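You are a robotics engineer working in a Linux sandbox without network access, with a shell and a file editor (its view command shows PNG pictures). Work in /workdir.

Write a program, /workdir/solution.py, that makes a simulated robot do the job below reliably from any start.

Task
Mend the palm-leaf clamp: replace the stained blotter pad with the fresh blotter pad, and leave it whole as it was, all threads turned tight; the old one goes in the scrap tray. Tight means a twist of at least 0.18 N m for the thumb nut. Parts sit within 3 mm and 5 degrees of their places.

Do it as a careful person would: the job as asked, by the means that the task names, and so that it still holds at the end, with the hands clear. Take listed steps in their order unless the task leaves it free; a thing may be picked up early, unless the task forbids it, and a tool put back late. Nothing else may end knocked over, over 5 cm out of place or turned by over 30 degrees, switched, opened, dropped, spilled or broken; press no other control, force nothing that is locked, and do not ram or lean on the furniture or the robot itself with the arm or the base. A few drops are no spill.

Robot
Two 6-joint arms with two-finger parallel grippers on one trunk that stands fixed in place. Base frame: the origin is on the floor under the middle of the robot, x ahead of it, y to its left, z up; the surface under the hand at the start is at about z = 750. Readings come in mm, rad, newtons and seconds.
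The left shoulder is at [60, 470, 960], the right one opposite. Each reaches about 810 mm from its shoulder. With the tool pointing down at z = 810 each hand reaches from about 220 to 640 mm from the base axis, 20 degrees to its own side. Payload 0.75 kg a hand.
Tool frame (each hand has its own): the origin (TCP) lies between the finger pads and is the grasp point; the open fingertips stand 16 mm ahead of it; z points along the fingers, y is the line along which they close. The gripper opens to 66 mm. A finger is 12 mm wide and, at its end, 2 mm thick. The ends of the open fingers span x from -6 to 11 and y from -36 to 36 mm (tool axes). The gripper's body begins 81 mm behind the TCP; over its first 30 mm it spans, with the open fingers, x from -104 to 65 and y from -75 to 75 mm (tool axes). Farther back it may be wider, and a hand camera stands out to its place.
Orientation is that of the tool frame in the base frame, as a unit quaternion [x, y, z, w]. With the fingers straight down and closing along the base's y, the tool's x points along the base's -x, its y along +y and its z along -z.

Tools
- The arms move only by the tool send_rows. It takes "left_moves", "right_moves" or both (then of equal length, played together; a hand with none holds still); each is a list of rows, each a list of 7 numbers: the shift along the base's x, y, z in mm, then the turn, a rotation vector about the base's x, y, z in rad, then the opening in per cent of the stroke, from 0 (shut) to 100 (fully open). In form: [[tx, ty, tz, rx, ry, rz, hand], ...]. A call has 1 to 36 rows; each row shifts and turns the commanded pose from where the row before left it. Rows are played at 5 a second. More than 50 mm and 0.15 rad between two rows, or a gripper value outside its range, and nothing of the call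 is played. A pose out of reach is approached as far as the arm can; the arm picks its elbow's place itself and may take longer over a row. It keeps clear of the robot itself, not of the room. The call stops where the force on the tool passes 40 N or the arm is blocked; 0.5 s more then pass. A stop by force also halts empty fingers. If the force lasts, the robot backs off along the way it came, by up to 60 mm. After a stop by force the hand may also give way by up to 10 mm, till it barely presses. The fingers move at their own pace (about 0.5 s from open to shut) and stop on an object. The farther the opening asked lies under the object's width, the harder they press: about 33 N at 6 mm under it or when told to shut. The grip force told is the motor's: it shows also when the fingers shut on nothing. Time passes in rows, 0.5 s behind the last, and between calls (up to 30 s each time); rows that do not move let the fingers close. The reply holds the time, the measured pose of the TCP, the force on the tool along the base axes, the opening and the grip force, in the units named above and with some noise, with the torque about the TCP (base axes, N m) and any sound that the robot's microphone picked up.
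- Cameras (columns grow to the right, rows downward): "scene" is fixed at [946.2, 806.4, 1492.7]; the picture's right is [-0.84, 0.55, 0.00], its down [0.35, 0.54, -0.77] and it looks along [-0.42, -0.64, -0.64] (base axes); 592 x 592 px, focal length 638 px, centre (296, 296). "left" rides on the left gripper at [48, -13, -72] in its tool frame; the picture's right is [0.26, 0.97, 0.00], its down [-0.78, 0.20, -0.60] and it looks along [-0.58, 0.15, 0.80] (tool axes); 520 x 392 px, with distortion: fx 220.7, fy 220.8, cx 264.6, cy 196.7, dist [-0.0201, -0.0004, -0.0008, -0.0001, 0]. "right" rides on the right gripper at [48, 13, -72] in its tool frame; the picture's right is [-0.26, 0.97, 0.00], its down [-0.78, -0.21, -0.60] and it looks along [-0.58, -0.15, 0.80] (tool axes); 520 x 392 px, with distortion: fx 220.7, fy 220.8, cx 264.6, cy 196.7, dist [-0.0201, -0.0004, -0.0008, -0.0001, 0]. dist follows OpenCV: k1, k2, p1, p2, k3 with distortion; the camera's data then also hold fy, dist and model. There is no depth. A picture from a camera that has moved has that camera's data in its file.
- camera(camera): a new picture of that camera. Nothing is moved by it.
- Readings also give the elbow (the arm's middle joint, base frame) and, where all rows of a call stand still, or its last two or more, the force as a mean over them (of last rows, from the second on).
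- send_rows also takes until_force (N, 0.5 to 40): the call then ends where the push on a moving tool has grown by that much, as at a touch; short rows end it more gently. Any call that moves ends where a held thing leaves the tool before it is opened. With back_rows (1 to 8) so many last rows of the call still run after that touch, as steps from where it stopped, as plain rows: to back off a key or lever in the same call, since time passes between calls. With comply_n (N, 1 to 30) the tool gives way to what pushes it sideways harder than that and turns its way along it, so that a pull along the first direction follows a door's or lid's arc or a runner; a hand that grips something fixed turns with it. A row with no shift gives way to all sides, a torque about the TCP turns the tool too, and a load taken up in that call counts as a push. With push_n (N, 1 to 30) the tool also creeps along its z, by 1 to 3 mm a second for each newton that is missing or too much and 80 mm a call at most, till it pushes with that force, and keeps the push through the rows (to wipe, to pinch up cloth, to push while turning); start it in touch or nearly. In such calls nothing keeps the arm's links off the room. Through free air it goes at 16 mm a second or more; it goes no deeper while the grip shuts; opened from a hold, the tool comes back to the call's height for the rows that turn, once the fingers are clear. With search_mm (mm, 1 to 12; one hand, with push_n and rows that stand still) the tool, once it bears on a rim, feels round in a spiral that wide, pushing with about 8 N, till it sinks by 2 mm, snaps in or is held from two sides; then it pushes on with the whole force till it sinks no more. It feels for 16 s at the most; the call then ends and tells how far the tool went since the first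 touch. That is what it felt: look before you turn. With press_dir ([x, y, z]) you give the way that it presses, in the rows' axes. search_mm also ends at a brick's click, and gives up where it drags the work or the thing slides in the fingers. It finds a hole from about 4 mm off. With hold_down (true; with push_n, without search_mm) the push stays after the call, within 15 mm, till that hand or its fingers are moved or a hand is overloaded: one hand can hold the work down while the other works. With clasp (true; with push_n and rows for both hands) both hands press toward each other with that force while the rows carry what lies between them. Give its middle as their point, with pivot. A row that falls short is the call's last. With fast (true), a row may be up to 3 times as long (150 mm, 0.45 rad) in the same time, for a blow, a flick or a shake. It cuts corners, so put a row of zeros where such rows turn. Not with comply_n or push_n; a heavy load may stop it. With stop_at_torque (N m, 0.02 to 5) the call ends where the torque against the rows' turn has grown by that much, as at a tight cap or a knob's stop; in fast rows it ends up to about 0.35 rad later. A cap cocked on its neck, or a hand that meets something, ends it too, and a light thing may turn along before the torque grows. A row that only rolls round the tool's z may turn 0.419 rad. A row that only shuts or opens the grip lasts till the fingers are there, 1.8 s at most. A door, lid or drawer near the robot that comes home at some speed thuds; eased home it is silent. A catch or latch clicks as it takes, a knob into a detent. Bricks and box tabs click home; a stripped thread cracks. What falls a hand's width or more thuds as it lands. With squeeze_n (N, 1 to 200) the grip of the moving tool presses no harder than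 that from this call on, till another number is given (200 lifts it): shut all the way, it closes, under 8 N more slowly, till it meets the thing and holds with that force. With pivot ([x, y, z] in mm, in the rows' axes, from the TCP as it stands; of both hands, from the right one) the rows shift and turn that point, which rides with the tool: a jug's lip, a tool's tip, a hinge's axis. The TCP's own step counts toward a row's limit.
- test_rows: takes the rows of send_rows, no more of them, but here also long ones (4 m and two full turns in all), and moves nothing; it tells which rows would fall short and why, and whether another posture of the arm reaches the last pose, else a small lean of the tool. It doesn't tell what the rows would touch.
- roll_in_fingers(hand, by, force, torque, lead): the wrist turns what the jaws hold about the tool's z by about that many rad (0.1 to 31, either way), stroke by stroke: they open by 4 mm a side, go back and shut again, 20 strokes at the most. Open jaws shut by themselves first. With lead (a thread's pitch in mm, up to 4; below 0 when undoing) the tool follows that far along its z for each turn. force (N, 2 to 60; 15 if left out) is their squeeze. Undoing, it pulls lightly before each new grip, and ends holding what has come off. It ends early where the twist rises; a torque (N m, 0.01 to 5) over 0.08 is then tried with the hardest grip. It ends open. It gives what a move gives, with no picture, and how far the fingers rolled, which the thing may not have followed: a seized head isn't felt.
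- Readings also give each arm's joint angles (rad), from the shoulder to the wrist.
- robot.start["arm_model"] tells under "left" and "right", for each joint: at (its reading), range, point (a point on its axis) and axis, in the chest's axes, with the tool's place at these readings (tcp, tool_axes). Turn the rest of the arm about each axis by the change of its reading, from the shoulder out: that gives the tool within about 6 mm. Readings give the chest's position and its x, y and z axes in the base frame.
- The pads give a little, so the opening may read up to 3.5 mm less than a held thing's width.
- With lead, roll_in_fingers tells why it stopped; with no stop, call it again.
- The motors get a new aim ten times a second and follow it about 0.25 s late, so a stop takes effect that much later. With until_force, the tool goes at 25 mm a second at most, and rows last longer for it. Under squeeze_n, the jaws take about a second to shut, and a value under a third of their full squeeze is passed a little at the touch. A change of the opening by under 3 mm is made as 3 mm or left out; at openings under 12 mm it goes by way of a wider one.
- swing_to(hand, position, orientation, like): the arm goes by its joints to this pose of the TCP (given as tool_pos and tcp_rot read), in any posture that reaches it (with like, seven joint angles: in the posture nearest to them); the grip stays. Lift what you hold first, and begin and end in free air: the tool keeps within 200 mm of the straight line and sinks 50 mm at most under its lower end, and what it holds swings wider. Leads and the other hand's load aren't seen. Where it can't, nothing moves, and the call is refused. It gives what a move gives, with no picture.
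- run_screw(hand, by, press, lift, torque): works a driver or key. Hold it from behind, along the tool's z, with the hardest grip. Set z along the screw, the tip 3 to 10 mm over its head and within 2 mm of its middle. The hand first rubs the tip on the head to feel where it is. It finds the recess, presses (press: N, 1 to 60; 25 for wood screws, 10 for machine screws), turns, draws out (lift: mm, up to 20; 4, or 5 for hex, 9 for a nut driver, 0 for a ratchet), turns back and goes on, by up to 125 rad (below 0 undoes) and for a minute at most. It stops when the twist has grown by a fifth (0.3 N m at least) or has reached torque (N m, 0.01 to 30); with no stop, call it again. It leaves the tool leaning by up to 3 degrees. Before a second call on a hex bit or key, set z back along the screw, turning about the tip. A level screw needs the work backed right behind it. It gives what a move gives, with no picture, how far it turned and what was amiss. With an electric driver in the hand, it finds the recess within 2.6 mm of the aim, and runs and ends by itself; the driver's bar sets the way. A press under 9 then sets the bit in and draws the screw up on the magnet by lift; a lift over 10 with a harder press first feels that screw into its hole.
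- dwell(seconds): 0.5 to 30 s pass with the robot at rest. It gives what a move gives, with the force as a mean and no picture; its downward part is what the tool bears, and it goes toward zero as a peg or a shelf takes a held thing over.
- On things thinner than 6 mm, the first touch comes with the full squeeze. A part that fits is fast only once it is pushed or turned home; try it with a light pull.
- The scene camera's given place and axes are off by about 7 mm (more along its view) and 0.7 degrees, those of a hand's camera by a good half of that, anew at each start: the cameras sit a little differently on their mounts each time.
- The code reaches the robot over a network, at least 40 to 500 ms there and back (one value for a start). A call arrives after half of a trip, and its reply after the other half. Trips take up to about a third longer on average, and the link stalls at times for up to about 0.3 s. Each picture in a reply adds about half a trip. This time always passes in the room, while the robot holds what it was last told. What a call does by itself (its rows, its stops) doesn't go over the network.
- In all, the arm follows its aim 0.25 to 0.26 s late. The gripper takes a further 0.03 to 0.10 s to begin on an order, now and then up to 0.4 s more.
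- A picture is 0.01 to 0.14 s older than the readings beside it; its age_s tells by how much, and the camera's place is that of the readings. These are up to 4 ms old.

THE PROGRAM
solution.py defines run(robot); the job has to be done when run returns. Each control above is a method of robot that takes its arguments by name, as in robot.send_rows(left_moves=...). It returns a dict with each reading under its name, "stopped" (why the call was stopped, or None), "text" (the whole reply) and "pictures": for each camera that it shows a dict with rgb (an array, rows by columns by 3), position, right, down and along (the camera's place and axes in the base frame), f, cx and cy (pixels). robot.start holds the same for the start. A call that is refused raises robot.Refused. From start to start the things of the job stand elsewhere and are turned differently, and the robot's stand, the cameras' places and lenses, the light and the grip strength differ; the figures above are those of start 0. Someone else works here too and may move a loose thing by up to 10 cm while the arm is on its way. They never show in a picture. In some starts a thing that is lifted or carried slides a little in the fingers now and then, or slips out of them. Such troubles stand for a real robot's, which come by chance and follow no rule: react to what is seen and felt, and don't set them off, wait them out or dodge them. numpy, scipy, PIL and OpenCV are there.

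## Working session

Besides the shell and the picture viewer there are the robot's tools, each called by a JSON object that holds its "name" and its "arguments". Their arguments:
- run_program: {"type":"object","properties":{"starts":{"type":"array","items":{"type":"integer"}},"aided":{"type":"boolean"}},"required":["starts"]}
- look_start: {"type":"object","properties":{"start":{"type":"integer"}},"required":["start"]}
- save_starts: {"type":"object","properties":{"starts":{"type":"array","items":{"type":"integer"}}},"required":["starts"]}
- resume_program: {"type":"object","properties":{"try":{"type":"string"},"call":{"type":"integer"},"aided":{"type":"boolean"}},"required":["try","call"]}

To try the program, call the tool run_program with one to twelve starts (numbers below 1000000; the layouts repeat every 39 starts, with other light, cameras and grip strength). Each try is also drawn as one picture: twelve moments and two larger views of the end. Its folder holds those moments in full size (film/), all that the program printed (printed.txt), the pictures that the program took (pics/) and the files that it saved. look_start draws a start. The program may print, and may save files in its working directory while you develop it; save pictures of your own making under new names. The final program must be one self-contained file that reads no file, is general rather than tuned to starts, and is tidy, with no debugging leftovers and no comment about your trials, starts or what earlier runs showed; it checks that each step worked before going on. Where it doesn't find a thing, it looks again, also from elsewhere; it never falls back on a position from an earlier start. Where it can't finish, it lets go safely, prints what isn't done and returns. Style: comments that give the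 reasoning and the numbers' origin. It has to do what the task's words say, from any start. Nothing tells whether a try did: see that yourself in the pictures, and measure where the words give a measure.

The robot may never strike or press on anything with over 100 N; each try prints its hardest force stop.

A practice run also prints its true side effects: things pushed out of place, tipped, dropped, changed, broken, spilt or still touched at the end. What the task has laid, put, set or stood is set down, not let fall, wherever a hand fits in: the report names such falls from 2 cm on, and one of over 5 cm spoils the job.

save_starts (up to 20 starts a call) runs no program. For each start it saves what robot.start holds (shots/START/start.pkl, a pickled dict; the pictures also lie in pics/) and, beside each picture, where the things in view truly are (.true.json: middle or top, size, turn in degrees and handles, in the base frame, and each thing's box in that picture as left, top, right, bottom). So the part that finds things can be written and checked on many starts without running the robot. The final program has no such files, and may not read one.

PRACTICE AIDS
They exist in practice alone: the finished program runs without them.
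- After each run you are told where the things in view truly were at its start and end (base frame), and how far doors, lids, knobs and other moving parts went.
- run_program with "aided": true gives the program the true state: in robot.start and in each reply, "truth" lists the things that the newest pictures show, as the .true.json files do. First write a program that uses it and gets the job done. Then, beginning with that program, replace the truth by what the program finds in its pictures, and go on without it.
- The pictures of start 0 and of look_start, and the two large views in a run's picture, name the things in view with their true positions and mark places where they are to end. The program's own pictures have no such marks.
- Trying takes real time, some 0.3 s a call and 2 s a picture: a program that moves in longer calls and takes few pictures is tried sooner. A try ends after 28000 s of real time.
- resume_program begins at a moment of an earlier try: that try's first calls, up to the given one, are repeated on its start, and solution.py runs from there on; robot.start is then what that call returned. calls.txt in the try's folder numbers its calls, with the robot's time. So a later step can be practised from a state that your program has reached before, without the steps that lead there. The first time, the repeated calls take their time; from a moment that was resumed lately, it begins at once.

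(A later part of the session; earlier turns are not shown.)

```bash
cd /workdir && cat dev/p3_arm.py
```

```text
# ---------------------------------------------------------------- one arm

JOINTS = [0, 1, 3, 4, 5, 6]     # the third joint in the readings never moves
MATCHED = 0.72                  # the score of a true fit; one that has slid along a plate gets about 0.6
BLOCKED = 12.0                  # N upward; friction alone reads up to 5 on the way down

# Points on the open hand in the tool frame.  At five places along z, the rows give its back, its front
# (with the camera) and its outer side.
HAND_PROFILE = np.array([(-81, -104, 65, 75), (-70, -41, 65, 72), (-55, -30, 24, 66), (-25, -16, 18, 55), (TIP, -6, 11, 36)])
HAND = np.array([(x, y, z) for z in np.linspace(-81, TIP, 20)
                 for back, front, outer in [[np.interp(z, HAND_PROFILE[:, 0], column) for column in HAND_PROFILE.T[1:]]]
                 for x in np.linspace(back, front, 9) for y in (-outer, -STROKE / 2, STROKE / 2, outer)])


def camera_pose(picture):
    axes = np.array([picture["right"], picture["down"], picture["along"]]).T
    return pose(Rotation.from_matrix(axes).as_matrix(), picture["position"])


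class Lag:
    """What each joint lags behind its command: a sag, which changes with the hand's lever about the
    joint, and friction against its last motion.  A Kalman filter for each joint learns all three."""

    def __init__(self):
        self.numbers = np.array([[0.0, 0.018, 0.006, 0.0, 0.0, 0.0], np.zeros(6),
                                 [0.002, 0.013, 0.007, 0.0035, 0.005, 0.003]]).T
        self.doubt = np.array([np.diag([0.005, 0.02, 0.25 * friction]) ** 2 for friction in self.numbers[:, 2]])

    @staticmethod
    def terms(lever, drag):
        return np.c_[np.ones(6), lever, -drag]

    def at(self, lever, drag):
        return (self.numbers * self.terms(lever, drag)).sum(1)

    def blur(self, distance):
        """What the model leaves out changes by about 0.002 rad over 200 mm."""
        self.doubt[:, 0, 0] += 0.002 ** 2 * (0.1 + distance / 200)

    def learn(self, lever, drag, miss, noise):
        terms = self.terms(lever, drag)
        spread = np.einsum("jab,jb->ja", self.doubt, terms)
        gain = spread / ((spread * terms).sum(1) + noise ** 2)[:, None]
        self.numbers += gain * np.clip(miss, -0.015, 0.015)[:, None]    # more is no friction, but a touch
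        self.doubt -= gain[:, :, None] * spread[:, None, :]


class Arm:
    """Poses given to and by an arm are true ones: its readings, put right by what its camera saw."""

    def __init__(self, robot, name):
        self.robot, self.name = robot, name
        self.side = 1 if name == "left" else -1
        self.heading = -self.side * np.pi / 2       # its camera looks toward the other arm
        self.reply = start = robot.start
        model, chest = start["arm_model"][name], np.array(start["chest position"])
        axes = np.array(model["axis"])[JOINTS]
        self.axes = axes / np.linalg.norm(axes, axis=1)[:, None]
        self.points = np.array(model["point"])[JOINTS] + chest
        self.zero = np.array(model["at"])[JOINTS]
        self.home = pose(Rotation.from_matrix(np.array(model["tool_axes"]).T).as_matrix(), model["tcp"] + chest)
        self.shoulder = self.points[1]
        self.given_mount = self.mount = inverse(self.home) @ camera_pose(start["pictures"][name])
        self.error = np.zeros(6)                    # true joint angles less the read ones
        self.doubt = np.eye(6) * 0.04 ** 2          # their covariance, and that of the pose self.watched
        self.watched = None
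        self.looked_from = self.home
        self.lag = Lag()
        self.drag = np.zeros(6)                     # which way each joint last moved, -1 to 1
        self.command = self.home
        self.adrift = True                          # self.command is only roughly known
        self.opening = STROKE
        self.held, self.hold = None, None           # the thing in the fingers and its pose in the tool frame

    # ---- kinematics

    def forward(self, joints, jacobian=False):
        T, axes, points = np.eye(4), [], []
        for axis, point, angle in zip(self.axes, self.points, joints - self.zero):
            axes.append(T[:3, :3] @ axis)
            points.append(apply(T, point))
            R = rot(axis * angle)
            T = T @ pose(R, point - R @ point)
        T = T @ self.home
        if jacobian:
            return T, np.vstack([np.cross(axes, T[:3, 3] - np.array(points)).T, np.array(axes).T])
        return T

    def lever(self, joints):
        """The hand's level distance from each joint's axis, beyond that at the start, in metres."""
        return (self.forward(joints, True)[1][2] - self.forward(self.zero, True)[1][2]) / 1000

    def stretch(self, T):
        return np.linalg.norm(T[:3, 3] - WRIST * T[:3, 2] - self.shoulder)

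    def solve(self, T, joints, limit=FULL_REACH):
        """Joint angles near the given ones for the pose, which is drawn in if it lies too far out."""
        arm = T[:3, 3] - WRIST * T[:3, 2] - self.shoulder
        T = pose(p=arm * min(0.0, limit / np.linalg.norm(arm) - 1)) @ T
        for _ in range(40):
            now, J = self.forward(joints, True)
            step = np.linalg.solve(J, np.r_[T[:3, 3] - now[:3, 3], rotvec(T[:3, :3] @ now[:3, :3].T)])
            size = np.abs(step).max()
            joints = joints + step * min(1.0, 0.3 / (size + 1e-12))
            if size < 1e-5:
                break
        return joints

    def leaning(self, point, heading, ahead, most=0.7, reach=EASY_REACH):
        """The most upright hand pose at the point that is in easy reach, or None."""
        for lean in np.arange(0, most + 1e-6, 0.002):
            T = hand_pose(point, heading, lean, ahead)
            if self.stretch(T) <= reach:
                return T
        return None

    # ---- readings

    def reading(self):
        turn = Rotation.from_quat(self.reply[self.name + "_tcp_rot"])
        return pose(turn.as_matrix(), self.reply[self.name + "_tool_pos"])

    def read_joints(self, T=None):
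        """The joint readings are rounded to 0.6 mm at the hand, so they are refined from the pose."""
        rounded = np.array(self.reply[self.name + "_joint angles"])[JOINTS]
        return self.solve(self.reading() if T is None else T, rounded, np.inf)

    def joints(self):
        return self.read_joints() + self.error

    def tool(self):
        return self.forward(self.joints())

    def miss(self, T):
        """How far the hand is from the pose: to the side, and upward."""
        x, y, z = self.tool()[:3, 3] - T[:3, 3]
        return np.hypot(x, y), z

    def gap(self):
        return self.reply[self.name + "_finger_gap"]

    def push(self):
        return self.reply[self.name + "_ft_force"][2]

    def torque(self):
        return self.reply[self.name + "_moment"][2]

    def held_pose(self):
        return self.tool() @ self.hold

    def grips(self, thing):
        return thing.width - 4.5 < self.gap() < thing.width + 2     # the pads give up to 3.5 mm

    # ---- motion

    def send(self, poses, **options):
        """Play commanded poses, one row each unless a row would be too long."""
        rows = []
        for T in poses:
            shift, turn = T[:3, 3] - self.command[:3, 3], rotvec(T[:3, :3] @ self.command[:3, :3].T)
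            rolls = np.linalg.norm(shift) < 1.0 and np.linalg.norm(np.cross(turn, T[:3, 2])) < 0.005
            count = int(max(np.linalg.norm(shift) / 48, np.linalg.norm(turn) / (0.41 if rolls else 0.145))) + 1
            # The robot plays a row to 0.1 mm and 0.01 degrees, so the command is tracked in those steps.
            shift, turn = np.round(shift / count, 1), np.radians(np.round(np.degrees(turn / count), 2))
            rows += [[*shift.tolist(), *turn.tolist(), 100 * self.opening / STROKE]] * count
            self.command = pose(rot(count * turn) @ self.command[:3, :3], self.command[:3, 3] + count * shift)
        for first in range(0, len(rows), 36):
            self.reply = self.robot.send_rows(**{self.name + "_moves": rows[first:first + 36]}, **options)
            if self.reply["stopped"]:
                self.command, self.adrift = self.reading(), True
                raise Mishap(f"the {self.name} arm was stopped ({self.reply['stopped']})")

    def lead(self, joints, drag):
        """The command under which the joints come to rest at these true angles."""
        return self.forward(joints - self.error - self.lag.at(self.lever(joints), drag))

    def follow(self, path, noise=None, settle=False):
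        """Go through true joint angles.  With a noise, the way should be free, and the miss at the end
        is learnt from.  To settle, the lead for friction is taken out again, or the joints creep on."""
        start, last, run, poses = self.tool(), self.joints(), np.zeros(6), []
        for joints in path:
            step, last = joints - last, joints
            run = np.where(step * run >= 0, run + step, step)
            self.drag = np.clip(self.drag + step / 0.002, -1, 1)
            poses.append(self.lead(joints, self.drag))
        self.send(poses + [poses[-1], self.lead(last, 0.3 * self.drag)] * settle)
        self.lag.blur(apart(start, self.tool())[0])
        if noise and self.push() > BLOCKED:
            raise Mishap(f"something is in the way of the {self.name} hand")
        if noise and not self.adrift:
            if apart(self.forward(last), self.tool())[0] > 13:      # friction makes up to 8 mm
                self.lag, self.adrift = Lag(), True
                raise Mishap(f"the {self.name} hand doesn't get where it is sent")
            # A joint that went under 0.009 rad one way may still be stuck.
            self.lag.learn(self.lever(last), self.drag, self.joints() - last, np.where(np.abs(run) > 0.009, noise, 1))
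        if settle:
            self.drag *= 0.3

    def path(self, poses, step, joints):
        """Joint angles along straight lines from the given ones through the poses."""
        path, A = [], self.forward(joints)
        for B in poses:
            distance, angle = apart(A, B)
            count = int(max(distance / step, angle / 0.125)) + 1
            for k in range(1, count + 1):
                joints = self.solve(between(A, B, k / count), joints)
                path.append(joints)
            A = B
        return path

    def move(self, *poses, step=30.0, touch=False):
        self.follow(self.path(poses, step, self.joints()), None if touch else 0.005)

    def rise(self, height, step=10.0, touch=False):
        self.move(raised(self.tool(), height), step=step, touch=touch)

    def come_down(self, T, further=0.0, touch=False):
        """Back off upward, come down to the pose and go further down without a halt.  Every joint
        arrives from the same side each time, so the miss repeats, to 0.002 rad, and can be learnt away."""
        joints = self.solve(T, self.joints())
        rate = np.linalg.solve(self.forward(joints, True)[1], [0, 0, -1.0, 0, 0, 0])
        way = np.where(np.abs(rate) > 4e-4, np.sign(rate), 1.0)
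        back = way * np.maximum(12 * np.abs(rate), [0.008, 0.014, 0.014, 0.012, 0.012, 0.012])
        path = [joints - share * back for share in (1.3, 1.3, 1.3, 1.0, 0.7, 0.45, 0.2, 0.0)]
        if further:
            path += self.path([raised(T, -further)], 3.0, joints)
        self.follow(path, None if touch else 0.002, settle=True)

    def aim(self, T, within):
        """Come down to the pose until the arm hits it."""
        for _ in range(5):
            self.come_down(T)
            aside, above = self.miss(T)
            if aside < within and abs(above) < 1.5:
                break

    def sweep(self, poses):
        """Turn on the spot, from the first pose through the others.  Joints that have nothing to do in
        this are left in the middle of their friction, where they neither creep nor push the work."""
        joints, commands = self.solve(poses[0], self.joints()), []
        for T in poses[1:]:
            before, joints = joints, self.solve(T, joints)
            self.drag = np.sign(joints - before) * (np.abs(joints - before) > 5e-4)
            commands.append(self.lead(joints, self.drag))
        self.send(commands)

    def wipe(self, shift):
        """From just over a thing, press on it and pull it along.  The robot itself keeps up the push
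        and so changes the command."""
        start = self.command
        self.adrift = True
        self.send([start] * 8 + [pose(p=share * shift) @ start for share in np.linspace(0, 1, 25)],
                  push_n=5, press_dir=[0, 0, -1])
        self.command = self.reading()

    def relax(self):
        """Stop pressing, and stay."""
        self.drag *= 0.3
        self.send([self.lead(self.joints(), self.drag)])

    def swing(self, T):
        """Only a swing, which needs free air, sets the commanded pose to a known one."""
        joints = self.solve(T, self.joints())
        T = self.lead(joints, np.zeros(6))
        self.reply = self.robot.swing_to(hand=self.name, position=T[:3, 3].tolist(),
                                         orientation=Rotation.from_matrix(T[:3, :3]).as_quat().tolist(),
                                         like=np.insert(joints - self.error, 2, 0.0).tolist())
        if self.reply["stopped"]:
            self.command = self.reading()
            raise Mishap(f"the {self.name} arm was stopped ({self.reply['stopped']})")
        self.command, self.adrift = T, False

    def fingers(self, opening):
        self.opening = float(np.clip(opening, 0, STROKE))
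        self.send([self.command])

    def grip(self, thing):
        """Shut on the thing with the full force, which comes 6 mm under its width."""
        self.fingers(thing.width - 11)
        if not self.grips(thing):
            raise Mishap(f"the fingers shut to {self.gap():.1f} mm instead of on the {thing.name}")

    def release(self, thing):
        """Open only a little while the fingers are down among other things."""
        self.relax()
        self.fingers(thing.width + 22)
        self.held = None

    def withdraw(self):
        self.rise(45)
        if self.opening < STROKE:
            self.fingers(STROKE)

    # ---- sight

    def view(self, picture=None):
        picture = picture or self.robot.camera(camera=self.name)["pictures"][self.name]
        view = View(picture, self.read_joints(camera_pose(picture) @ inverse(self.given_mount)), self.gap())
        for side in (-1, 1):
            view.cover(apply(inverse(self.mount), (FINGER_HULL + (0, view.gap / 2, 0)) * (1, side, 1)))
        return view

    def camera(self, view):
        return self.forward(view.joints + self.error) @ self.mount

    def expect(self, thing, view, still):
        """The covariance of the joint errors and of the thing's pose, before it is looked for."""
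        doubt, nut = np.zeros((12, 12)), isinstance(thing, Nut)
        doubt[:6, :6] = self.doubt[:6, :6]
        height = 25 if thing.askew else 4.0 if nut else 0.1     # a nut's height on its thread is open
        tilt = 0.2 if thing.askew and not nut else 0.001
        doubt[6:, 6:] = np.diag([20, 20, height, tilt, tilt, 0.2]) ** 2
        if still and self.watched is thing.pose:
            doubt = self.doubt.copy()
        elif still:     # the other arm saw it, and this one takes over that arm's measure of the table
            doubt[6:, 6:] = np.diag([2, 2, 0.1, 0.001, 0.001, 0.01]) ** 2
        # The errors change with the posture, by about 0.001 rad over 100 mm or a quarter turn.
        distance, angle = apart(self.forward(view.joints), self.looked_from)
        doubt[:6, :6] += np.eye(6) * 0.001 ** 2 * (0.2 + distance / 100 + angle / 1.5)
        return doubt

    def locate(self, thing, radius=15.0, turn=0.12, still=False, view=None, around=None):
        """Look for the thing within the radius of where it was.  That it lies flat at a known
        height also tells how the hand truly stands, and if it has lain still since it was
        last seen, so does its shift in the picture: a Kalman filter on joint errors and pose."""
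        view = view or self.view()
        if self.held:
            corners = self.held.corners()
            view.cover(apply(inverse(self.mount) @ self.hold, np.linspace(corners[:4], corners[4:], 30).reshape(-1, 3)))
        prior = np.linalg.inv(self.expect(thing, view, still))
        count = 0 if isinstance(thing, Nut) else int(turn / 0.06)
        yaws = (np.pi / 2 if thing.pose is None else yaw_of(thing.pose)) + 0.06 * np.arange(-count, count + 1)
        around = thing.pose[:2, 3] if around is None else around
        guesses = []
        for rest in TABLE + np.array([0, 30, 60, 90]) if thing.askew else [thing.rest]:
            guesses += candidates(view, self.camera(view), thing, rest, around, radius, yaws)
        if thing.askew and isinstance(thing, Plate):
            guesses += [guess @ pose(rot([roll, 0, 0])) for roll in (0.6, -0.6, 1.2, -1.2) for guess in guesses[:3]]
        if thing.pose is not None:      # a mostly hidden thing gives no patch
            guesses.insert(0 if thing.askew else len(guesses), thing.pose)
        sightings = []
        for guess in guesses:
            origin = thing.pose if still else guess

            def place(x):
                return inverse(self.forward(view.joints + self.error + x[:6]) @ self.mount) @ origin @ twist(x[6:])

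            x = np.r_[np.zeros(6), untwist(inverse(origin) @ guess)]
            expected = None if thing.pose is None or thing.askew else np.r_[x[:6], untwist(inverse(origin) @ thing.pose)]
            x, information, score = match(view, thing, place, x, prior, expected)
            T = origin @ twist(x[6:])
            twin = thing.twin and np.all(np.abs(thing.twin.pose[:3, 3] - T[:3, 3]) < (20, 20, 7))
            if score > MATCHED and x @ prior @ x < 200 and T[2, 3] > TABLE - 12 and not twin:
                sightings.append((score, T, x[:6], information))
                if score > 0.93 or not thing.askew:     # with height and tilt open, a fair fit may be a false one
                    break
        if sightings:
            _, T, error, information = max(sightings, key=lambda sighting: sighting[0])
            thing.pose = T if T[2, 2] < np.cos(0.05) else flat(*T[:3, 3], yaw_of(T))
            self.error = self.error + error
            self.doubt, self.watched = np.linalg.inv(information), thing.pose
            self.looked_from = self.forward(view.joints)
        return bool(sightings)

    def check_hold(self):
        """See how the held thing sits in the fingers: it may slide in them, and pitch about the pads.
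        Tells whether it was made out."""
        thing = self.held
        if not self.grips(thing):
            raise Mishap(f"the {thing.name} has left the fingers")
        nut = isinstance(thing, Nut)
        prior = np.diag(1 / np.array([6, 6, 2, 0.02, 0.02, 0.001] if nut else [10, 1.5, 3, 0.02, 0.08, 0.015]) ** 2)
        view, pads, fits = self.view(), pose(self.hold[:3, :3], (0, 0, TIP - 4)), []
        for pitch in (0, -0.12, 0.12, -0.25, 0.25):
            def hold(x):
                return pads @ twist(x + (0, 0, 0, 0, pitch, 0)) @ inverse(pads) @ self.hold

            x, _, score = match(view, thing, lambda x: inverse(self.mount) @ hold(x), np.zeros(6), prior, np.zeros(6))
            fits.append((score - 0.2 * abs(pitch), hold(x)))
            if fits[-1][0] > 0.88:
                break
        score, best = max(fits, key=lambda f: f[0])
        if score > MATCHED:
            self.hold = best
        return score > MATCHED
```

```bash
cd /workdir && sed -n 1,380p dev/p4_job.py
```

```text
# ---------------------------------------------------------------- the job

# Where a hand looks round from (x, y toward its own side, lean); high enough to pass over the leaflet.
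LOOKOUTS = [(330, 130, 0.26), (250, 60, 0.0), (250, 280, 0.0), (420, 200, 0.26), (340, 300, 0.26), (330, 20, 0.26)]
LOOKOUT_HEIGHT = TABLE + 290
# The table in front of the robot, as a grid on which free room is sought.
GRID_X, GRID_Y = np.arange(150, 600, 5.0), np.arange(-450, 455, 5.0)
NUT_DEPTH = 11.0        # a nut is turned about the point this far ahead of the TCP, 5 mm under its top
# A post's chamfer catches what is within 1.8 mm, and its shoulder, 9 mm further down, lets pass what is
# within 1 mm.  After three straight tries, aims 1.1 mm to each side are tried.
AIMS = [(0, 0)] * 3 + [(1.1 * np.cos(a), 1.1 * np.sin(a)) for a in 2 * np.pi / 3 * np.array([0, 1, 2, 0.5, 1.5, 2.5])]
# Ways to take a plate, best first: how far short of its middle, the greatest lean and the greatest reach.
# From 20 mm the camera sees both holes; nearer the end the hand reaches farther, or gets past a neighbour.
GRASPS = [(20, 0, 588), (20, 0.3, 580), (40, 0.5, 580), (-15, 0.3, 580), (60, 0.6, 585), (-50, 0.3, 580), (85, 0.7, 592)]
TIGHT = 0.25            # N m: the 0.18 asked for and twice the noise of 0.03; the fingers slip at about 0.35
TIGHT_ENOUGH = 0.21     # N m, where they slip sooner
SEAT_STIFFNESS = 0.17   # N m for each rad that a seated nut is turned on
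WRIST_FRICTION = 0.08   # N m, till it has been measured
TRIES = 6               # of each step


class Job:
    def __init__(self, robot):
        self.robot = robot
        self.mishaps = (Mishap, robot.Refused, np.linalg.LinAlgError)
        self.arms = [Arm(robot, "left"), Arm(robot, "right")]
        self.stained = Plate("stained pad", "green", 50, 10)
        self.fresh = Plate("fresh pad", "white", 50, 10)
        below = [Plate("bottom pad", "white", 50, 10), Plate("dark bundle", "wood", 50, 13)]
        above = [Plate("pale bundle", "yellow", 50, 13), Plate("top pad", "white", 50, 10),
                 Plate("board", "red", 54, 16)]
        self.nuts = [Nut("left nut", POST_AT), Nut("right nut", -POST_AT)]
        for a, b in (self.nuts, (self.fresh, above[1])):
            a.twin, b.twin = b, a
        self.clamp = Clamp(below + [self.stained] + above, list(self.nuts))
        self.tray = Tray("scrap tray", "blue", *TRAY)
        self.loose = [self.fresh]       # the parts that lie about
        self.pile = []                  # those of them that lie on each other, from the table up
        self.lost = None                # a thing that isn't where it was
        self.blocked = None             # the grid, with 1 where the table isn't bare
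        self.shunned = []               # places where something went wrong with a load
        self.active = self.arms[0]      # the arm that is out over the table
        self.worker = None              # the arm that handles the plates at the clamp
        self.steps = [("find the clamp, the tray and the fresh pad", self.survey)]
        self.steps += [(f"take the {nut.name} off", self.take_nut_off, nut) for nut in self.nuts]
        self.steps += [(f"take the {plate.name} off", self.pile_up, plate) for plate in above[::-1]]
        self.steps += [("put the stained pad into the scrap tray", self.scrap, self.stained)]
        self.steps += [(f"put the {plate.name} on", self.put_plate_on, plate) for plate in [self.fresh] + above]
        self.steps += [(f"screw the {nut.name} tight", self.put_nut_on, nut) for nut in self.nuts]
        self.steps += [("look the clamp over", self.look_over)]

    # ---- getting about

    def nearest(self, point):
        """The arm whose shoulder is nearer; the left if it is a near thing."""
        return self.arms[0] if point[1] > -12 else self.arms[1]

    def other(self, arm):
        return self.arms[arm is self.arms[0]]

    def park(self, arm):
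        self.travel(arm, hand_pose((230, 330 * arm.side, TABLE + 240), arm.heading / 2))

    def clearance(self, arm, T):
        """The height of the TCP at which hand and load, placed as in T, pass 15 mm over all that is known."""
        points = apply(T, [(x, y, TIP + 4) for x in (-50, 50) for y in (-55, 55)])
        points[:, 2] = T[2, 3] - TIP - 4
        if arm.held:
            points = np.vstack([points, apply(T @ arm.hold, arm.held.corners())])
        low, high = points.min(0) - 15, points.max(0) + 15
        top = TABLE + NUT_HEIGHT
        for thing in [self.clamp, self.tray] + self.loose:
            if thing.pose is not None:
                box = apply(thing.pose, thing.corners())
                if np.all(box.min(0)[:2] < high[:2]) and np.all(box.max(0)[:2] > low[:2]):
                    top = max(top, box[:, 2].max())
        return top + T[2, 3] - low[2]

    def travel(self, arm, T):
        """Go round by the corner nearest to the robot and farthest from the leaflet, which stands
        to the clamp's left.  A load is carried low, so that it wouldn't fall far.  Only one arm
        is out at a time; the other waits high up on its own side."""
        if self.active is not arm:
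            self.park(self.active)
        self.active = arm
        A = arm.tool()
        route = np.array([A[:2, 3], np.minimum(A[:2, 3], T[:2, 3]), T[:2, 3]])
        marks = np.r_[0, np.cumsum(np.linalg.norm(np.diff(route, axis=0), axis=1) + 1e-6)]
        poses = []
        for share in np.linspace(0, 1, int(marks[-1] / 25) + 2):
            poses.append(between(A, T, share))
            poses[-1][:2, 3] = [np.interp(share * marks[-1], marks, route[:, k]) for k in (0, 1)]
        needed = [self.clearance(arm, P) for P in poses]
        for k, P in enumerate(poses):
            P[2, 3] = max(needed[max(k - 2, 0):k + 3]) if arm.held else max(*needed, A[2, 3], T[2, 3])
        poses[0][2, 3] = max(poses[0][2, 3], A[2, 3])
        if arm.adrift:
            arm.move(raised(poses[0], 10))
            arm.swing(raised(poses[0], 10))
        arm.move(*poses, T)

    def lookout(self, arm, x, y, lean):
        self.travel(arm, hand_pose((x, y * arm.side, LOOKOUT_HEIGHT), 0.0, lean))
        return arm.view()

    # ---- finding things

    def search(self, thing, arms):
        """Look for the thing from one lookout after the other, beginning near where it was."""
        for arm in arms:
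            spots = LOOKOUTS
            if thing.pose is not None:
                spots = sorted(spots, key=lambda s: np.hypot(s[0] + 400 * s[2] - thing.pose[0, 3],
                                                             s[1] * arm.side - thing.pose[1, 3]))
            for x, y, lean in spots:
                view = self.lookout(arm, x, y, lean)
                if arm.locate(thing, 250, np.pi / 2, view=view, around=(x + 50 + 300 * lean, y * arm.side)):
                    return
        raise Failure(f"the {thing.name} can't be found")

    def calibrate(self, arm):
        """Views of the clamp from different sides tell the errors of all the arm's joints."""
        for k, (back, aside, height, heading) in enumerate([(60, 30, 210, 0.0), (70, 70, 170, 0.7), (0, 60, 165, 1.0)]):
            point = self.clamp.pose[:3, 3] + (-back, min(aside, 30) if arm.side > 0 else -aside - 30, height)
            self.travel(arm, hand_pose(point, heading * arm.heading))
            arm.locate(self.clamp, 60, 0.2, still=k > 0)

    def survey(self):
        for arm in self.arms:
            views = [arm.view(arm.robot.start["pictures"][arm.name])]
            for share in (0.6, 0.3, 0.0):       # each turn gives the fingers another background
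                arm.swing(hand_pose((260, 250 * arm.side, LOOKOUT_HEIGHT), share * arm.heading, 0.1))
                views.append(arm.view())
            arm.mount = find_mount(views, arm.given_mount)
        self.search(self.clamp, self.arms)
        self.worker = self.nearest(self.clamp.pose[:3, 3])
        self.calibrate(self.worker)
        views = [(self.worker, self.lookout(self.worker, *spot)) for spot in LOOKOUTS[1:3]]
        helper, measured = self.other(self.worker), self.clamp.pose
        for spot in (LOOKOUTS[5], LOOKOUTS[1], LOOKOUTS[0]):
            views.append((helper, self.lookout(helper, *spot)))
            helper.locate(self.clamp, 80, 0.25, still=True, view=views[-1][1])
        self.clamp.pose = measured
        self.clamp.place_parts()
        for thing in (self.tray, self.fresh):
            self.search(thing, self.arms[::-1])
        bare = np.max([view.from_above("wood", arm.camera(view), GRID_X, GRID_Y, TABLE) for arm, view in views], 0)
        blocked = cv2.morphologyEx((bare <= 0).astype("u1"), cv2.MORPH_OPEN, np.ones((2, 2)))    # knots and glints
        # The robot's own stand is tall, and the hand widens upward: keep 20 mm more from the near side.
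        self.blocked = cv2.dilate(blocked, np.ones((1, 5)), anchor=(4, 0))

    def free_spot(self, thing, wish, arms, reserved=()):
        """Room for the thing and the fingers: nearest to the wish (from the clamp's middle), in easy
        reach of these arms, out of the reserved boxes if that can be, and so far in front of the clamp
        that the gripper's body (75 mm) clears a nut on it (14 mm)."""
        x, y = np.meshgrid(GRID_X, GRID_Y)
        half = np.array([thing.width, thing.length]) / 2
        crowding = cv2.blur(self.blocked.astype("f4"), tuple(2 * ((half + (20, 12)) // 5).astype(int) + 1))
        wish = self.clamp.pose[:2, 3] + wish
        cost = np.hypot(x - wish[0], y - wish[1]) + 1e5 * crowding
        boxes = [(apply(other.pose, other.corners())[:, :2], 2e3) for other in self.loose + [self.tray] if other is not thing]
        for box, price in boxes + [(box, 300) for box in reserved]:
            beside = 22 if np.ptp(box[:, 1]) > 100 and isinstance(thing, Plate) else 6
            low, high = box.min(0) - half - (beside, 16), box.max(0) + half + (beside, 16)
            cost[(x > low[0]) & (x < high[0]) & (y > low[1]) & (y < high[1])] += price
        for point in self.shunned:
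            cost[np.hypot(x - point[0], y - point[1]) < 50] += 100
        cost[x > self.clamp.pose[0, 3] - 97] = np.inf
        for arm in arms:
            reach = np.hypot(x - arm.shoulder[0], y - arm.shoulder[1])
            cost[(reach > EASY_REACH - 15) | (reach < LEAST_REACH + thing.length / 10)] = np.inf
        best = np.unravel_index(cost.argmin(), cost.shape)
        if cost[best] > 1900:
            raise Failure(f"there is no room on the table for the {thing.name}")
        return flat(x[best], y[best], TABLE, np.pi / 2)

    @staticmethod
    def lane(P):
        """Boxes round a plate at P, and round the fingers at its middle."""
        return [P[:2, 3] + np.outer((-1, 1), size) for size in ((29, 128), (45, 32))]

    def passing_spot(self, plate):
        """Where both arms reach."""
        return self.free_spot(plate, (-165, -45 * self.worker.side - self.clamp.pose[1, 3]), self.arms)

    def pile_spot(self, plate):
        return self.free_spot(plate, (-165, 100 * self.worker.side), [self.worker], self.lane(self.passing_spot(plate)) * 3)

    def nut_spot(self, arm, nut):
        """Toward the clamp's end, and out of the way of the plates."""
        reserved = []
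        if any(self.put_plate_on in step for step in self.steps):
            reserved = self.lane(self.passing_spot(self.fresh)) + self.lane(self.pile_spot(self.fresh))
        return self.free_spot(nut, (-110, 110 * arm.side), [arm], reserved)

    def has_room(self, arm, G, thing):
        """Whether the open hand can get to G, and there is clear of all but the thing."""
        points = apply(G, HAND)
        others = [other for other in [self.clamp, self.tray] + self.loose if other is not thing]
        return (LEAST_REACH - 15 < arm.stretch(G) < FULL_REACH and points[:, 2].min() > TABLE - 3
                and not any(other.meets(points).any() for other in others))

    def see(self, arm, thing):
        """Look at a thing from where the hand stands; someone may have moved it by 100 mm."""
        if not (arm.locate(thing) or arm.locate(thing, 130, np.pi / 2)):
            self.lost = thing
            raise Mishap(f"the {thing.name} isn't where it was")

    def close_in(self, arm, thing, hover, within):
        """Bring the hand to hover(), which depends on the thing's pose, looking again at each stage."""
        for attempt in range(7):
            near = attempt > 0 and arm.miss(hover())[0] < 15 and apart(arm.tool(), hover())[1] < 0.2
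            if near:
                arm.aim(hover(), within)
            else:
                self.travel(arm, raised(hover(), 45))
            self.see(arm, thing)
            aside, above = arm.miss(hover())
            if near and aside < 2 * within and abs(above) < 2.5:
                return
        raise Mishap(f"the hand doesn't come to rest over the {thing.name}")

    # ---- carrying

    def strike_off(self, thing):
        for group in (self.clamp.plates, self.clamp.nuts, self.loose, self.pile):
            if thing in group:
                group.remove(thing)

    def lift(self, arm, thing):
        self.strike_off(thing)
        arm.held, arm.hold = thing, inverse(arm.tool()) @ thing.pose
        arm.hold[1, 3] = 0.0        # the fingers centre it
        arm.rise(max(15, self.clearance(arm, arm.tool()) - arm.tool()[2, 3]), 5.0, touch=True)
        arm.check_hold()

    def placing(self, arm, P):
        """The hand's pose that puts what it holds at P, which way round suits the arm."""
        options = [P @ flat(0, 0, 0, turn) @ inverse(arm.hold) for turn in (0, np.pi)]
        return max(options, key=lambda T: arm.side * T[1, 0])

    def set_down(self, arm, P, mark=None):
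        """Lay the held thing at P, or at P in the frame of a mark that is looked at on the way."""
        thing, gap = arm.held, mark.height + 3 if mark else 12.0

        def place():
            return P if mark is None else mark.pose @ P

        def hover():
            return raised(self.placing(arm, place()), gap)

        if mark:    # from straight above the load would hide it
            self.travel(arm, pose(p=(-100, 0, 15)) @ hover())
            self.see(arm, mark)
        self.travel(arm, raised(hover(), 15))
        arm.check_hold()
        arm.aim(hover(), 2.0)
        if mark:
            self.see(arm, mark)
        arm.come_down(hover(), gap + 1.5, touch=True)
        thing.rest, now = place()[2, 3], arm.held_pose()
        if now[2, 3] > thing.rest + 6:
            raise Mishap(f"the {thing.name} doesn't get down")
        arm.release(thing)
        thing.pose, thing.askew = flat(*now[:2, 3], thing.rest, yaw_of(now)), False
        self.loose.append(thing)
        arm.withdraw()
        self.see(arm, thing)

    def put_aside(self, arm):
        thing = arm.held
        if isinstance(thing, Plate):
            return self.set_down(arm, self.free_spot(thing, (-165, -45 * arm.side - self.clamp.pose[1, 3]), [arm]))
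        spot = self.nut_spot(arm, thing)
        spot[:3, :3] = rot((arm.heading - yaw_of(arm.tool()) + np.pi + yaw_of(arm.held_pose())) * UP)
        self.set_down(arm, spot)

    # ---- plates

    def plate_grasp(self, arm, plate, P, ways=GRASPS):
        """Where the hand takes the plate if it lies at P, or None if there is no way to.  The fingertips
        stay well over what the plate lies on; leaning, their corner dips by 7 mm x sine."""
        heading = yaw_of(P) + np.pi * np.round((0.85 * arm.heading - yaw_of(P)) / np.pi)
        for offset, most, reach in ways:
            point = P[:3, 3] - offset * np.array([np.cos(heading), np.sin(heading), 0])
            G = arm.leaning(point + 0.4 * plate.height * UP, heading, TIP, most, reach)
            if G is not None and P[2, 2] > 0.7:
                G = P @ inverse(flat(*P[:3, 3], yaw_of(P))) @ raised(G, 7 * np.hypot(*G[:2, 2]))
                if plate in self.clamp.plates or self.has_room(arm, G, plate):
                    return G
        return None

    def pull_clear(self, arm, plate):
        """Where the fingers can't get round a plate, they press on it and pull it away from the clamp.
        The hand turns its narrow side to the clamp and leans away from it."""
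        heading = (yaw_of(plate.pose) % np.pi) - np.pi / 2
        away = np.array([np.cos(heading), np.sin(heading), 0])
        away *= np.sign(away @ (plate.middle() - self.clamp.pose[:3, 3]))

        def hover():
            sine, cosine = np.abs(plate.pose[2, 1:3]) + 1e-6
            point = plate.middle() + (min(plate.width / sine, plate.height / cosine) / 2 + 8) * UP
            for turn, lean in [(0, 0.25), (0, 0.45), (0, 0.0), (2 * arm.heading, 0.0), (2 * arm.heading, 0.25)]:
                G = hand_pose(point, heading + turn, lean, TIP)
                if self.has_room(arm, G, plate):
                    return G
            raise Mishap(f"the hand can't get at the {plate.name}")

        self.close_in(arm, plate, hover, 3.0)
        for way in range(10, 70, 5):
            if self.plate_grasp(arm, plate, flat(*(plate.middle() + way * away)[:2], TABLE, yaw_of(plate.pose))) is not None:
                break
        arm.wipe((way + 10) * away)
        arm.rise(60, touch=True)
        plate.askew = True
        for thing in self.loose[::-1]:      # it may have pushed others along
            if thing is plate or np.all(np.abs(thing.middle() - plate.middle())[:2] < (way + 70, 280)):
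                self.look_for(thing)

    def take_plate(self, arm, plate):
        gap = 0.6 * plate.height + 4.5      # hovering so, the fingertips are 4.5 mm over the plate

        def grasp():
            self.clamp.place_parts()
            G = self.plate_grasp(arm, plate, plate.pose)
            if G is None:
                raise Mishap(f"the {arm.name} hand can't get round the {plate.name}")
            return G

        for _ in range(4):
            if plate in self.loose and self.plate_grasp(arm, plate, plate.pose) is None:
                self.pull_clear(arm, plate)
        self.close_in(arm, self.clamp if plate in self.clamp.plates else plate, lambda: raised(grasp(), gap), 1.0)
        # Too deep, the fingers would take the plate below as well; they may still sink as they shut.
        margin = 0.4 * plate.height - 2
        for _ in range(5):
            arm.come_down(raised(grasp(), gap), gap)
            aside, above = arm.miss(grasp())
            if aside < 2.5 and abs(above) < margin:
                arm.grip(plate)
                if arm.miss(grasp())[1] > -margin - 0.3:
                    return self.lift(arm, plate)
                arm.fingers(STROKE)
        raise Mishap(f"the fingers don't come to rest beside the {plate.name}")

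    def bring_near(self, arm, plate):
        """A plate that this arm can't take in the best way is first laid where it can."""
        if self.plate_grasp(arm, plate, plate.pose, GRASPS[:1]) is None:
            helper = self.nearest(plate.pose[:3, 3])
            self.take_plate(helper, plate)
            self.set_down(helper, self.passing_spot(plate))

    def sight_posts(self, arm, hover):
        """What the hand holds hides the posts, so they are sighted beforehand, from the very pose in
        which it will be put on.  Gives the arm's joint errors as they are there."""
        last = None
        for attempt in range(6):
            if attempt == 0 or arm.miss(hover())[0] > 15:
                self.travel(arm, raised(hover(), 30))
            else:
                arm.move(raised(hover(), 8), hover(), step=8.0)
            view = arm.view()
            if not arm.locate(self.clamp, view=view):
                self.see(arm, self.clamp)
                continue
            self.clamp.pose = on_posts(view, arm.camera(view), self.clamp)
            read = arm.forward(view.joints) @ inverse(arm.forward(view.joints + arm.error)) @ self.clamp.pose
            posts = apply(read, [(x, 0, POST_TOP) for x in self.clamp.bare_posts()])
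            if last is not None and np.abs(posts - last)[:, :2].max() < 1.0:
                return arm.error.copy()
            last = posts
        raise Mishap("the posts aren't seen clearly")

    def holes_height(self, arm):
        """Look at the held plate: how high its underside is at the higher of its holes, over the table."""
        arm.check_hold()
        return apply(inverse(self.clamp.pose) @ arm.held_pose(), [(-POST_AT, 0, 0), (POST_AT, 0, 0)])[:, 2].max()

    def put_on_posts(self, arm, plate):
```

```bash
cd /workdir && sed -n 380,712p dev/p4_job.py
```

```text
    def put_on_posts(self, arm, plate):
        """Come down from just over the posts; the plate's height then tells whether they have gone in.
        A post that rubs tips the plate in the fingers till it wedges, so it is levelled stage by stage."""
        def target(height, offset=(0, 0)):
            return self.placing(arm, self.clamp.at(*offset, height))

        seat = self.clamp.top()
        self.travel(arm, target(POST_TOP + 15))
        for offset in AIMS:
            if not arm.check_hold():
                raise Mishap(f"the {plate.name} isn't made out in the fingers")
            arm.aim(target(POST_TOP + 5, offset), 0.8)
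            arm.come_down(target(POST_TOP + 5, offset), 11.0, touch=True)
            before, height = POST_TOP - 0.5, self.holes_height(arm)
            while seat + 2.5 < height < before - 2:
                arm.move(target(max(height - 13, seat - 2), offset), step=4.0, touch=True)
                before, height = height, self.holes_height(arm)
            if height < seat + 4:
                break
            arm.rise(POST_TOP + 18 - height, 5.0, touch=True)
        else:
            raise Mishap(f"the {plate.name} doesn't go onto the posts")
        arm.release(plate)
        self.clamp.plates.append(plate)
        self.clamp.place_parts()
        arm.withdraw()
        if not arm.locate(self.clamp):
            self.lost = plate
            raise Mishap(f"the {plate.name} isn't seen in its place")

    # ---- nuts

    def turning(self, arm, nut):
        """The two headings between which the hand turns the nut, lower one first, and its lean.
        Upright it rolls by half turns.  At a far post it leans outward, which holds for a quarter turn."""
        point = self.clamp.at(nut.post, 0, POST_TOP + NUT_HEIGHT)[:3, 3]
        if arm.leaning(point, arm.heading, NUT_DEPTH, 0.0) is not None:
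            return arm.heading - np.pi / 2, arm.heading + np.pi / 2, 0.0
        outward = np.arctan2(*(point - arm.shoulder)[1::-1])
        T = arm.leaning(point, outward + np.pi / 4, NUT_DEPTH, 0.6, EASY_REACH + 4)
        if T is None:
            raise Failure(f"the {nut.name} is out of reach")
        return outward - np.pi / 4, outward + np.pi / 4, np.arccos(-T[2, 2])

    @staticmethod
    def nut_grasp(P, heading, lean):
        """The hand on a nut at P; the fingertips stay 5 mm over its underside."""
        return hand_pose(P[:3, 3] + (NUT_HEIGHT - 5 + 6 * np.sin(lean)) * UP, heading, lean, NUT_DEPTH)

    def turn(self, arm, T, P, angle):
        """Turn the hand from the pose T about the axis of a nut at P."""
        count = int(abs(angle) / (0.4 if upright(T) else 0.13)) + 1
        arm.sweep([turned(T, P[:3, 3], a) for a in np.linspace(0, angle, count + 1)])

    def grip_nut(self, arm, nut, heading, lean):
        """With the open fingers beside the nut: a grip off its axis would drag the clamp about."""
        for _ in range(7):
            self.see(arm, nut)
            G = self.nut_grasp(nut.pose, heading, lean)
            aside, above = arm.miss(G)
            if aside < 1.3 and abs(above) < 2.8:
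                return arm.grip(nut)
            if aside > 9:
                break
            arm.come_down(G)
        raise Mishap(f"the fingers don't come to rest beside the {nut.name}")

    def approach_nut(self, arm, nut, heading, lean):
        def hover():
            return raised(self.nut_grasp(nut.pose, heading, lean), 6)

        self.close_in(arm, nut, hover, 1.5)
        arm.come_down(hover(), 6)
        self.grip_nut(arm, nut, heading, lean)

    def stroke(self, arm, nut, start, end, lean):
        """Turn the gripped nut from one heading to the other."""
        self.turn(arm, self.nut_grasp(nut.pose, start, lean), nut.pose, end - start)
        if not arm.grips(nut):
            raise Mishap(f"the fingers have slid off the {nut.name}")
        nut.turns += (end - start) / (2 * np.pi)
        nut.rest = self.clamp.nut_height(nut)

    def new_grip(self, arm, nut, start, end, lean):
        """Open, turn back from the end of a stroke to its start, and grip again."""
        arm.fingers(nut.width + 22)
        self.turn(arm, self.nut_grasp(nut.pose, end, lean), nut.pose, start - end)
        self.grip_nut(arm, nut, start, lean)

    def comes_off(self, arm):
        """Pull ever harder, up to some 15 N: the soft arm rises only if no thread holds the nut."""
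        before = arm.tool()
        for lead in (7, 11, 15, 19):
            arm.move(raised(before, lead), step=6.0, touch=True)
            if arm.miss(before)[1] > 3.5:
                return True
            if arm.push() < -BLOCKED:
                break
        arm.move(before, touch=True)
        arm.relax()
        return False

    def unscrew(self, arm, nut):
        """Turns beyond the thread's end do no harm, but a pull on a fast nut drags the clamp."""
        low, high, lean = self.turning(arm, nut)
        self.clamp.place_parts()
        self.approach_nut(arm, nut, low, lean)
        due = max(THREAD_TURNS, nut.turns) + 0.49
        for _ in range(int((THREAD_TURNS + 4) * 2 * np.pi / (high - low))):
            self.stroke(arm, nut, low, high, lean)
            if nut.turns > due:
                before = arm.tool()
                if self.comes_off(arm):
                    nut.pose = arm.tool() @ inverse(before) @ nut.pose
                    return self.lift(arm, nut)
                due = nut.turns + 0.99
            self.new_grip(arm, nut, low, high, lean)
        raise Mishap(f"the {nut.name} doesn't come off")

    def take_nut(self, arm, nut, lean=None):
        """Take a loose nut, with this lean if one is given, from whichever side has room."""
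        for share, slant in [(1, 0.0), (0, 0.0), (0.5, 0.0), (0, 0.25), (0.5, 0.25), (1, 0.25), (1.5, 0.0), (0, 0.45), (2, 0.0)]:
            way = share * arm.heading, slant if lean is None else lean
            if self.has_room(arm, self.nut_grasp(nut.pose, *way), nut):
                self.approach_nut(arm, nut, *way)
                return self.lift(arm, nut)
        nut.askew = True        # so it is moved to a better place
        raise Mishap(f"the hand can't get at the {nut.name}")

    def start_thread(self, arm, nut):
        """Take the nut to its post, press it on lightly and turn it, till a pull shows that the thread has it."""
        low, high, lean = self.turning(arm, nut)

        def over_post():
            return self.nut_grasp(self.clamp.at(nut.post, 0, POST_TOP + 5), high, lean)

        error = self.sight_posts(arm, over_post)
        self.take_nut(arm, nut, lean)
        arm.error = error
        for offset in AIMS:
            self.travel(arm, raised(over_post(), 15))
            if not arm.check_hold():
                raise Mishap(f"the {nut.name} isn't made out in the fingers")
            P = self.clamp.at(nut.post + offset[0], offset[1], POST_TOP + 5)
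            T = pose(p=(P - over_post() @ arm.hold)[:3, 3]) @ over_post()
            arm.aim(T, 0.9)
            arm.come_down(T, 8.5, touch=True)
            self.turn(arm, raised(T, -8.5), P, low - high)
            if not self.comes_off(arm):
                break
        else:
            raise Mishap(f"the {nut.name} doesn't take its thread")
        arm.held = None
        nut.turns = THREAD_TURNS - (high - low) / (2 * np.pi)
        self.clamp.nuts.append(nut)
        self.clamp.place_parts()
        self.new_grip(arm, nut, high, low, lean)

    def tighten(self, arm, nut):
        """Run the gripped nut down by quarter turns.  What the wrist reads while it runs freely is
        friction; what it reads beyond that is the twist, which is brought up in ever shorter steps
        till two readings agree, or till it grows no more because the fingers slip."""
        low, high, lean = self.turning(arm, nut)
        readings, most = [], 0.0
        for _ in range(int((THREAD_TURNS + 3) * 2 * np.pi / (high - low))):
            heading, twists = high, [0.0, 0.0]
            while heading > low + 1e-3:
                step = min(np.clip((TIGHT - most) / SEAT_STIFFNESS, 0.15, np.pi / 2), heading - low)
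                self.stroke(arm, nut, heading, heading - step, lean)
                heading -= step
                readings.append(arm.torque())
                twists.append(readings[-1] - (np.median(readings[:12]) if len(readings) > 8 else WRIST_FRICTION))
                most = max(*twists[-2:], 0.7 * most)
                if min(twists[-2:]) > TIGHT or TIGHT_ENOUGH < twists[-3] > twists[-1] - 0.015:
                    return
            self.new_grip(arm, nut, high, low, lean)
        raise Mishap(f"the {nut.name} doesn't get tight")

    # ---- the steps; each begins with empty hands and goes on from wherever a mishap has left things

    def take_nut_off(self, nut):
        if nut in self.clamp.nuts:
            arm = self.nearest(nut.pose[:3, 3])
            self.unscrew(arm, nut)
            self.put_aside(arm)

    def pile_up(self, plate):
        self.bring_near(self.worker, plate)
        self.take_plate(self.worker, plate)
        top = self.pile[-1] if self.pile else None
        self.set_down(self.worker, raised(top.pose, top.height) if top else self.pile_spot(plate))
        self.pile.append(plate)

    def in_tray(self, plate):
        corners = apply(inverse(self.tray.pose) @ plate.pose, plate.corners())
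        return np.all(np.abs(corners) < (TRAY[0] / 2, TRAY[1] / 2, TRAY[2]))

    def scrap(self, plate):
        if not self.in_tray(plate):
            arm = self.nearest(self.tray.pose[:3, 3])
            self.bring_near(arm, plate)
            self.take_plate(arm, plate)
            self.set_down(arm, pose(p=(0, 0, TRAY_FLOOR)), self.tray)
        if not self.in_tray(plate):
            raise Mishap(f"the {plate.name} doesn't lie in the tray")

    def put_plate_on(self, plate):
        arm = self.worker
        if plate not in self.clamp.plates:
            self.bring_near(arm, plate)
            error = self.sight_posts(arm, lambda: self.plate_grasp(arm, plate, self.clamp.at(0, 0, POST_TOP + 5)))
            self.take_plate(arm, plate)
            arm.error = error
            self.put_on_posts(arm, plate)

    def put_nut_on(self, nut):
        arm = self.nearest(self.clamp.at(nut.post, 0, 0)[:3, 3])
        if nut in self.clamp.nuts:
            self.approach_nut(arm, nut, *self.turning(arm, nut)[1:])
        else:
            self.start_thread(arm, nut)
        self.tighten(arm, nut)
        arm.release(nut)
        nut.turns = 0.0
        self.see(arm, nut)
        if nut.pose[2, 3] > self.clamp.nut_height(nut) + 2.5:
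            nut.turns = (nut.pose[2, 3] - self.clamp.nut_height(nut)) / PITCH
            self.take_nut_off(nut)
            raise Mishap(f"the {nut.name} jammed before it was down")
        arm.withdraw()

    def look_over(self):
        self.search(self.clamp, [self.active, self.other(self.active)])
        self.park(self.active)

    # ---- mishaps

    def look_for(self, thing):
        arm = self.active
        if not arm.locate(thing, 130, np.pi / 2):
            arm = self.nearest(thing.pose[:3, 3])
            self.search(thing, [arm, self.other(arm)])

    def find_again(self, thing):
        """A part that has fallen onto its posts is left there."""
        if isinstance(thing, (Plate, Nut)):
            self.strike_off(thing)
            thing.askew = True
        self.look_for(thing)
        self.lost = None
        if not thing.askew:
            return
        P = inverse(self.clamp.pose) @ thing.pose
        if isinstance(thing, Nut) and np.hypot(P[0, 3] - thing.post, P[1, 3]) < 7:
            thing.askew = False
            self.clamp.nuts.append(thing)
        elif isinstance(thing, Plate) and P[2, 2] > 0.999 and np.all(np.abs(P[:3, 3] - self.clamp.top() * UP) < (9, 9, 5)):
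            thing.askew = False
            self.clamp.plates.append(thing)
        else:
            self.loose.append(thing)
        self.clamp.place_parts()

    def tidy_up(self):
        """What has fallen is laid on a free spot, where it lies flat and is in nothing's way."""
        for thing in list(self.loose):
            if thing.askew and not (thing is self.stained and self.in_tray(thing)):
                arm = self.nearest(thing.pose[:3, 3])
                (self.take_nut if isinstance(thing, Nut) else self.take_plate)(arm, thing)
                self.put_aside(arm)

    def empty_hands(self):
        arm = self.active
        arm.fingers(arm.opening)        # gives the fingers time to shut on nothing
        if arm.held and arm.grips(arm.held):
            self.shunned.append(arm.held_pose()[:2, 3])
            arm.rise(30, 5.0, touch=True)
            self.put_aside(arm)
        else:
            if arm.held:
                arm.held.pose, self.lost, arm.held = arm.held_pose(), arm.held, None
            arm.fingers(STROKE)
            arm.rise(60)

    def recover(self):
        """Get back to empty hands, with every thing's place known."""
        lost = self.lost
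        if lost and self.active.held:       # the mark that a load was bound for
            self.lost = None
        self.empty_hands()
        for thing in {self.lost, lost} - {None}:
            self.find_again(thing)
        if self.blocked is not None:
            self.tidy_up()

    def give_up(self):
        """Put down what is held, on a free spot or else where the hand stands, and take the hand away."""
        arm = self.active
        for way_out in (self.empty_hands, lambda: arm.held and self.lower(arm), lambda: self.park(arm)):
            try:
                way_out()
            except (Failure, *self.mishaps) as trouble:
                print(f"On the way out: {trouble}.")

    @staticmethod
    def lower(arm):
        while arm.held_pose()[2, 3] > TABLE + 3 and arm.push() < BLOCKED:
            arm.rise(-8, touch=True)
        arm.release(arm.held)
        arm.withdraw()

    def attempt(self, step, *things):
        for count in range(TRIES):
            try:
                if count:
                    self.recover()
                return step(*things)
            except self.mishaps as mishap:
                print(f"Trying again: {mishap}.")
        raise Failure(f"{TRIES} tries weren't enough")

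    def work(self):
        try:
            while self.steps:
                self.attempt(*self.steps[0][1:])
                self.steps.pop(0)
        except Failure as failure:
            print(f"Giving up: {failure}.  Not done: " + "; ".join(step[0] for step in self.steps) + ".")
            self.give_up()


def run(robot):
    Job(robot).work()
```

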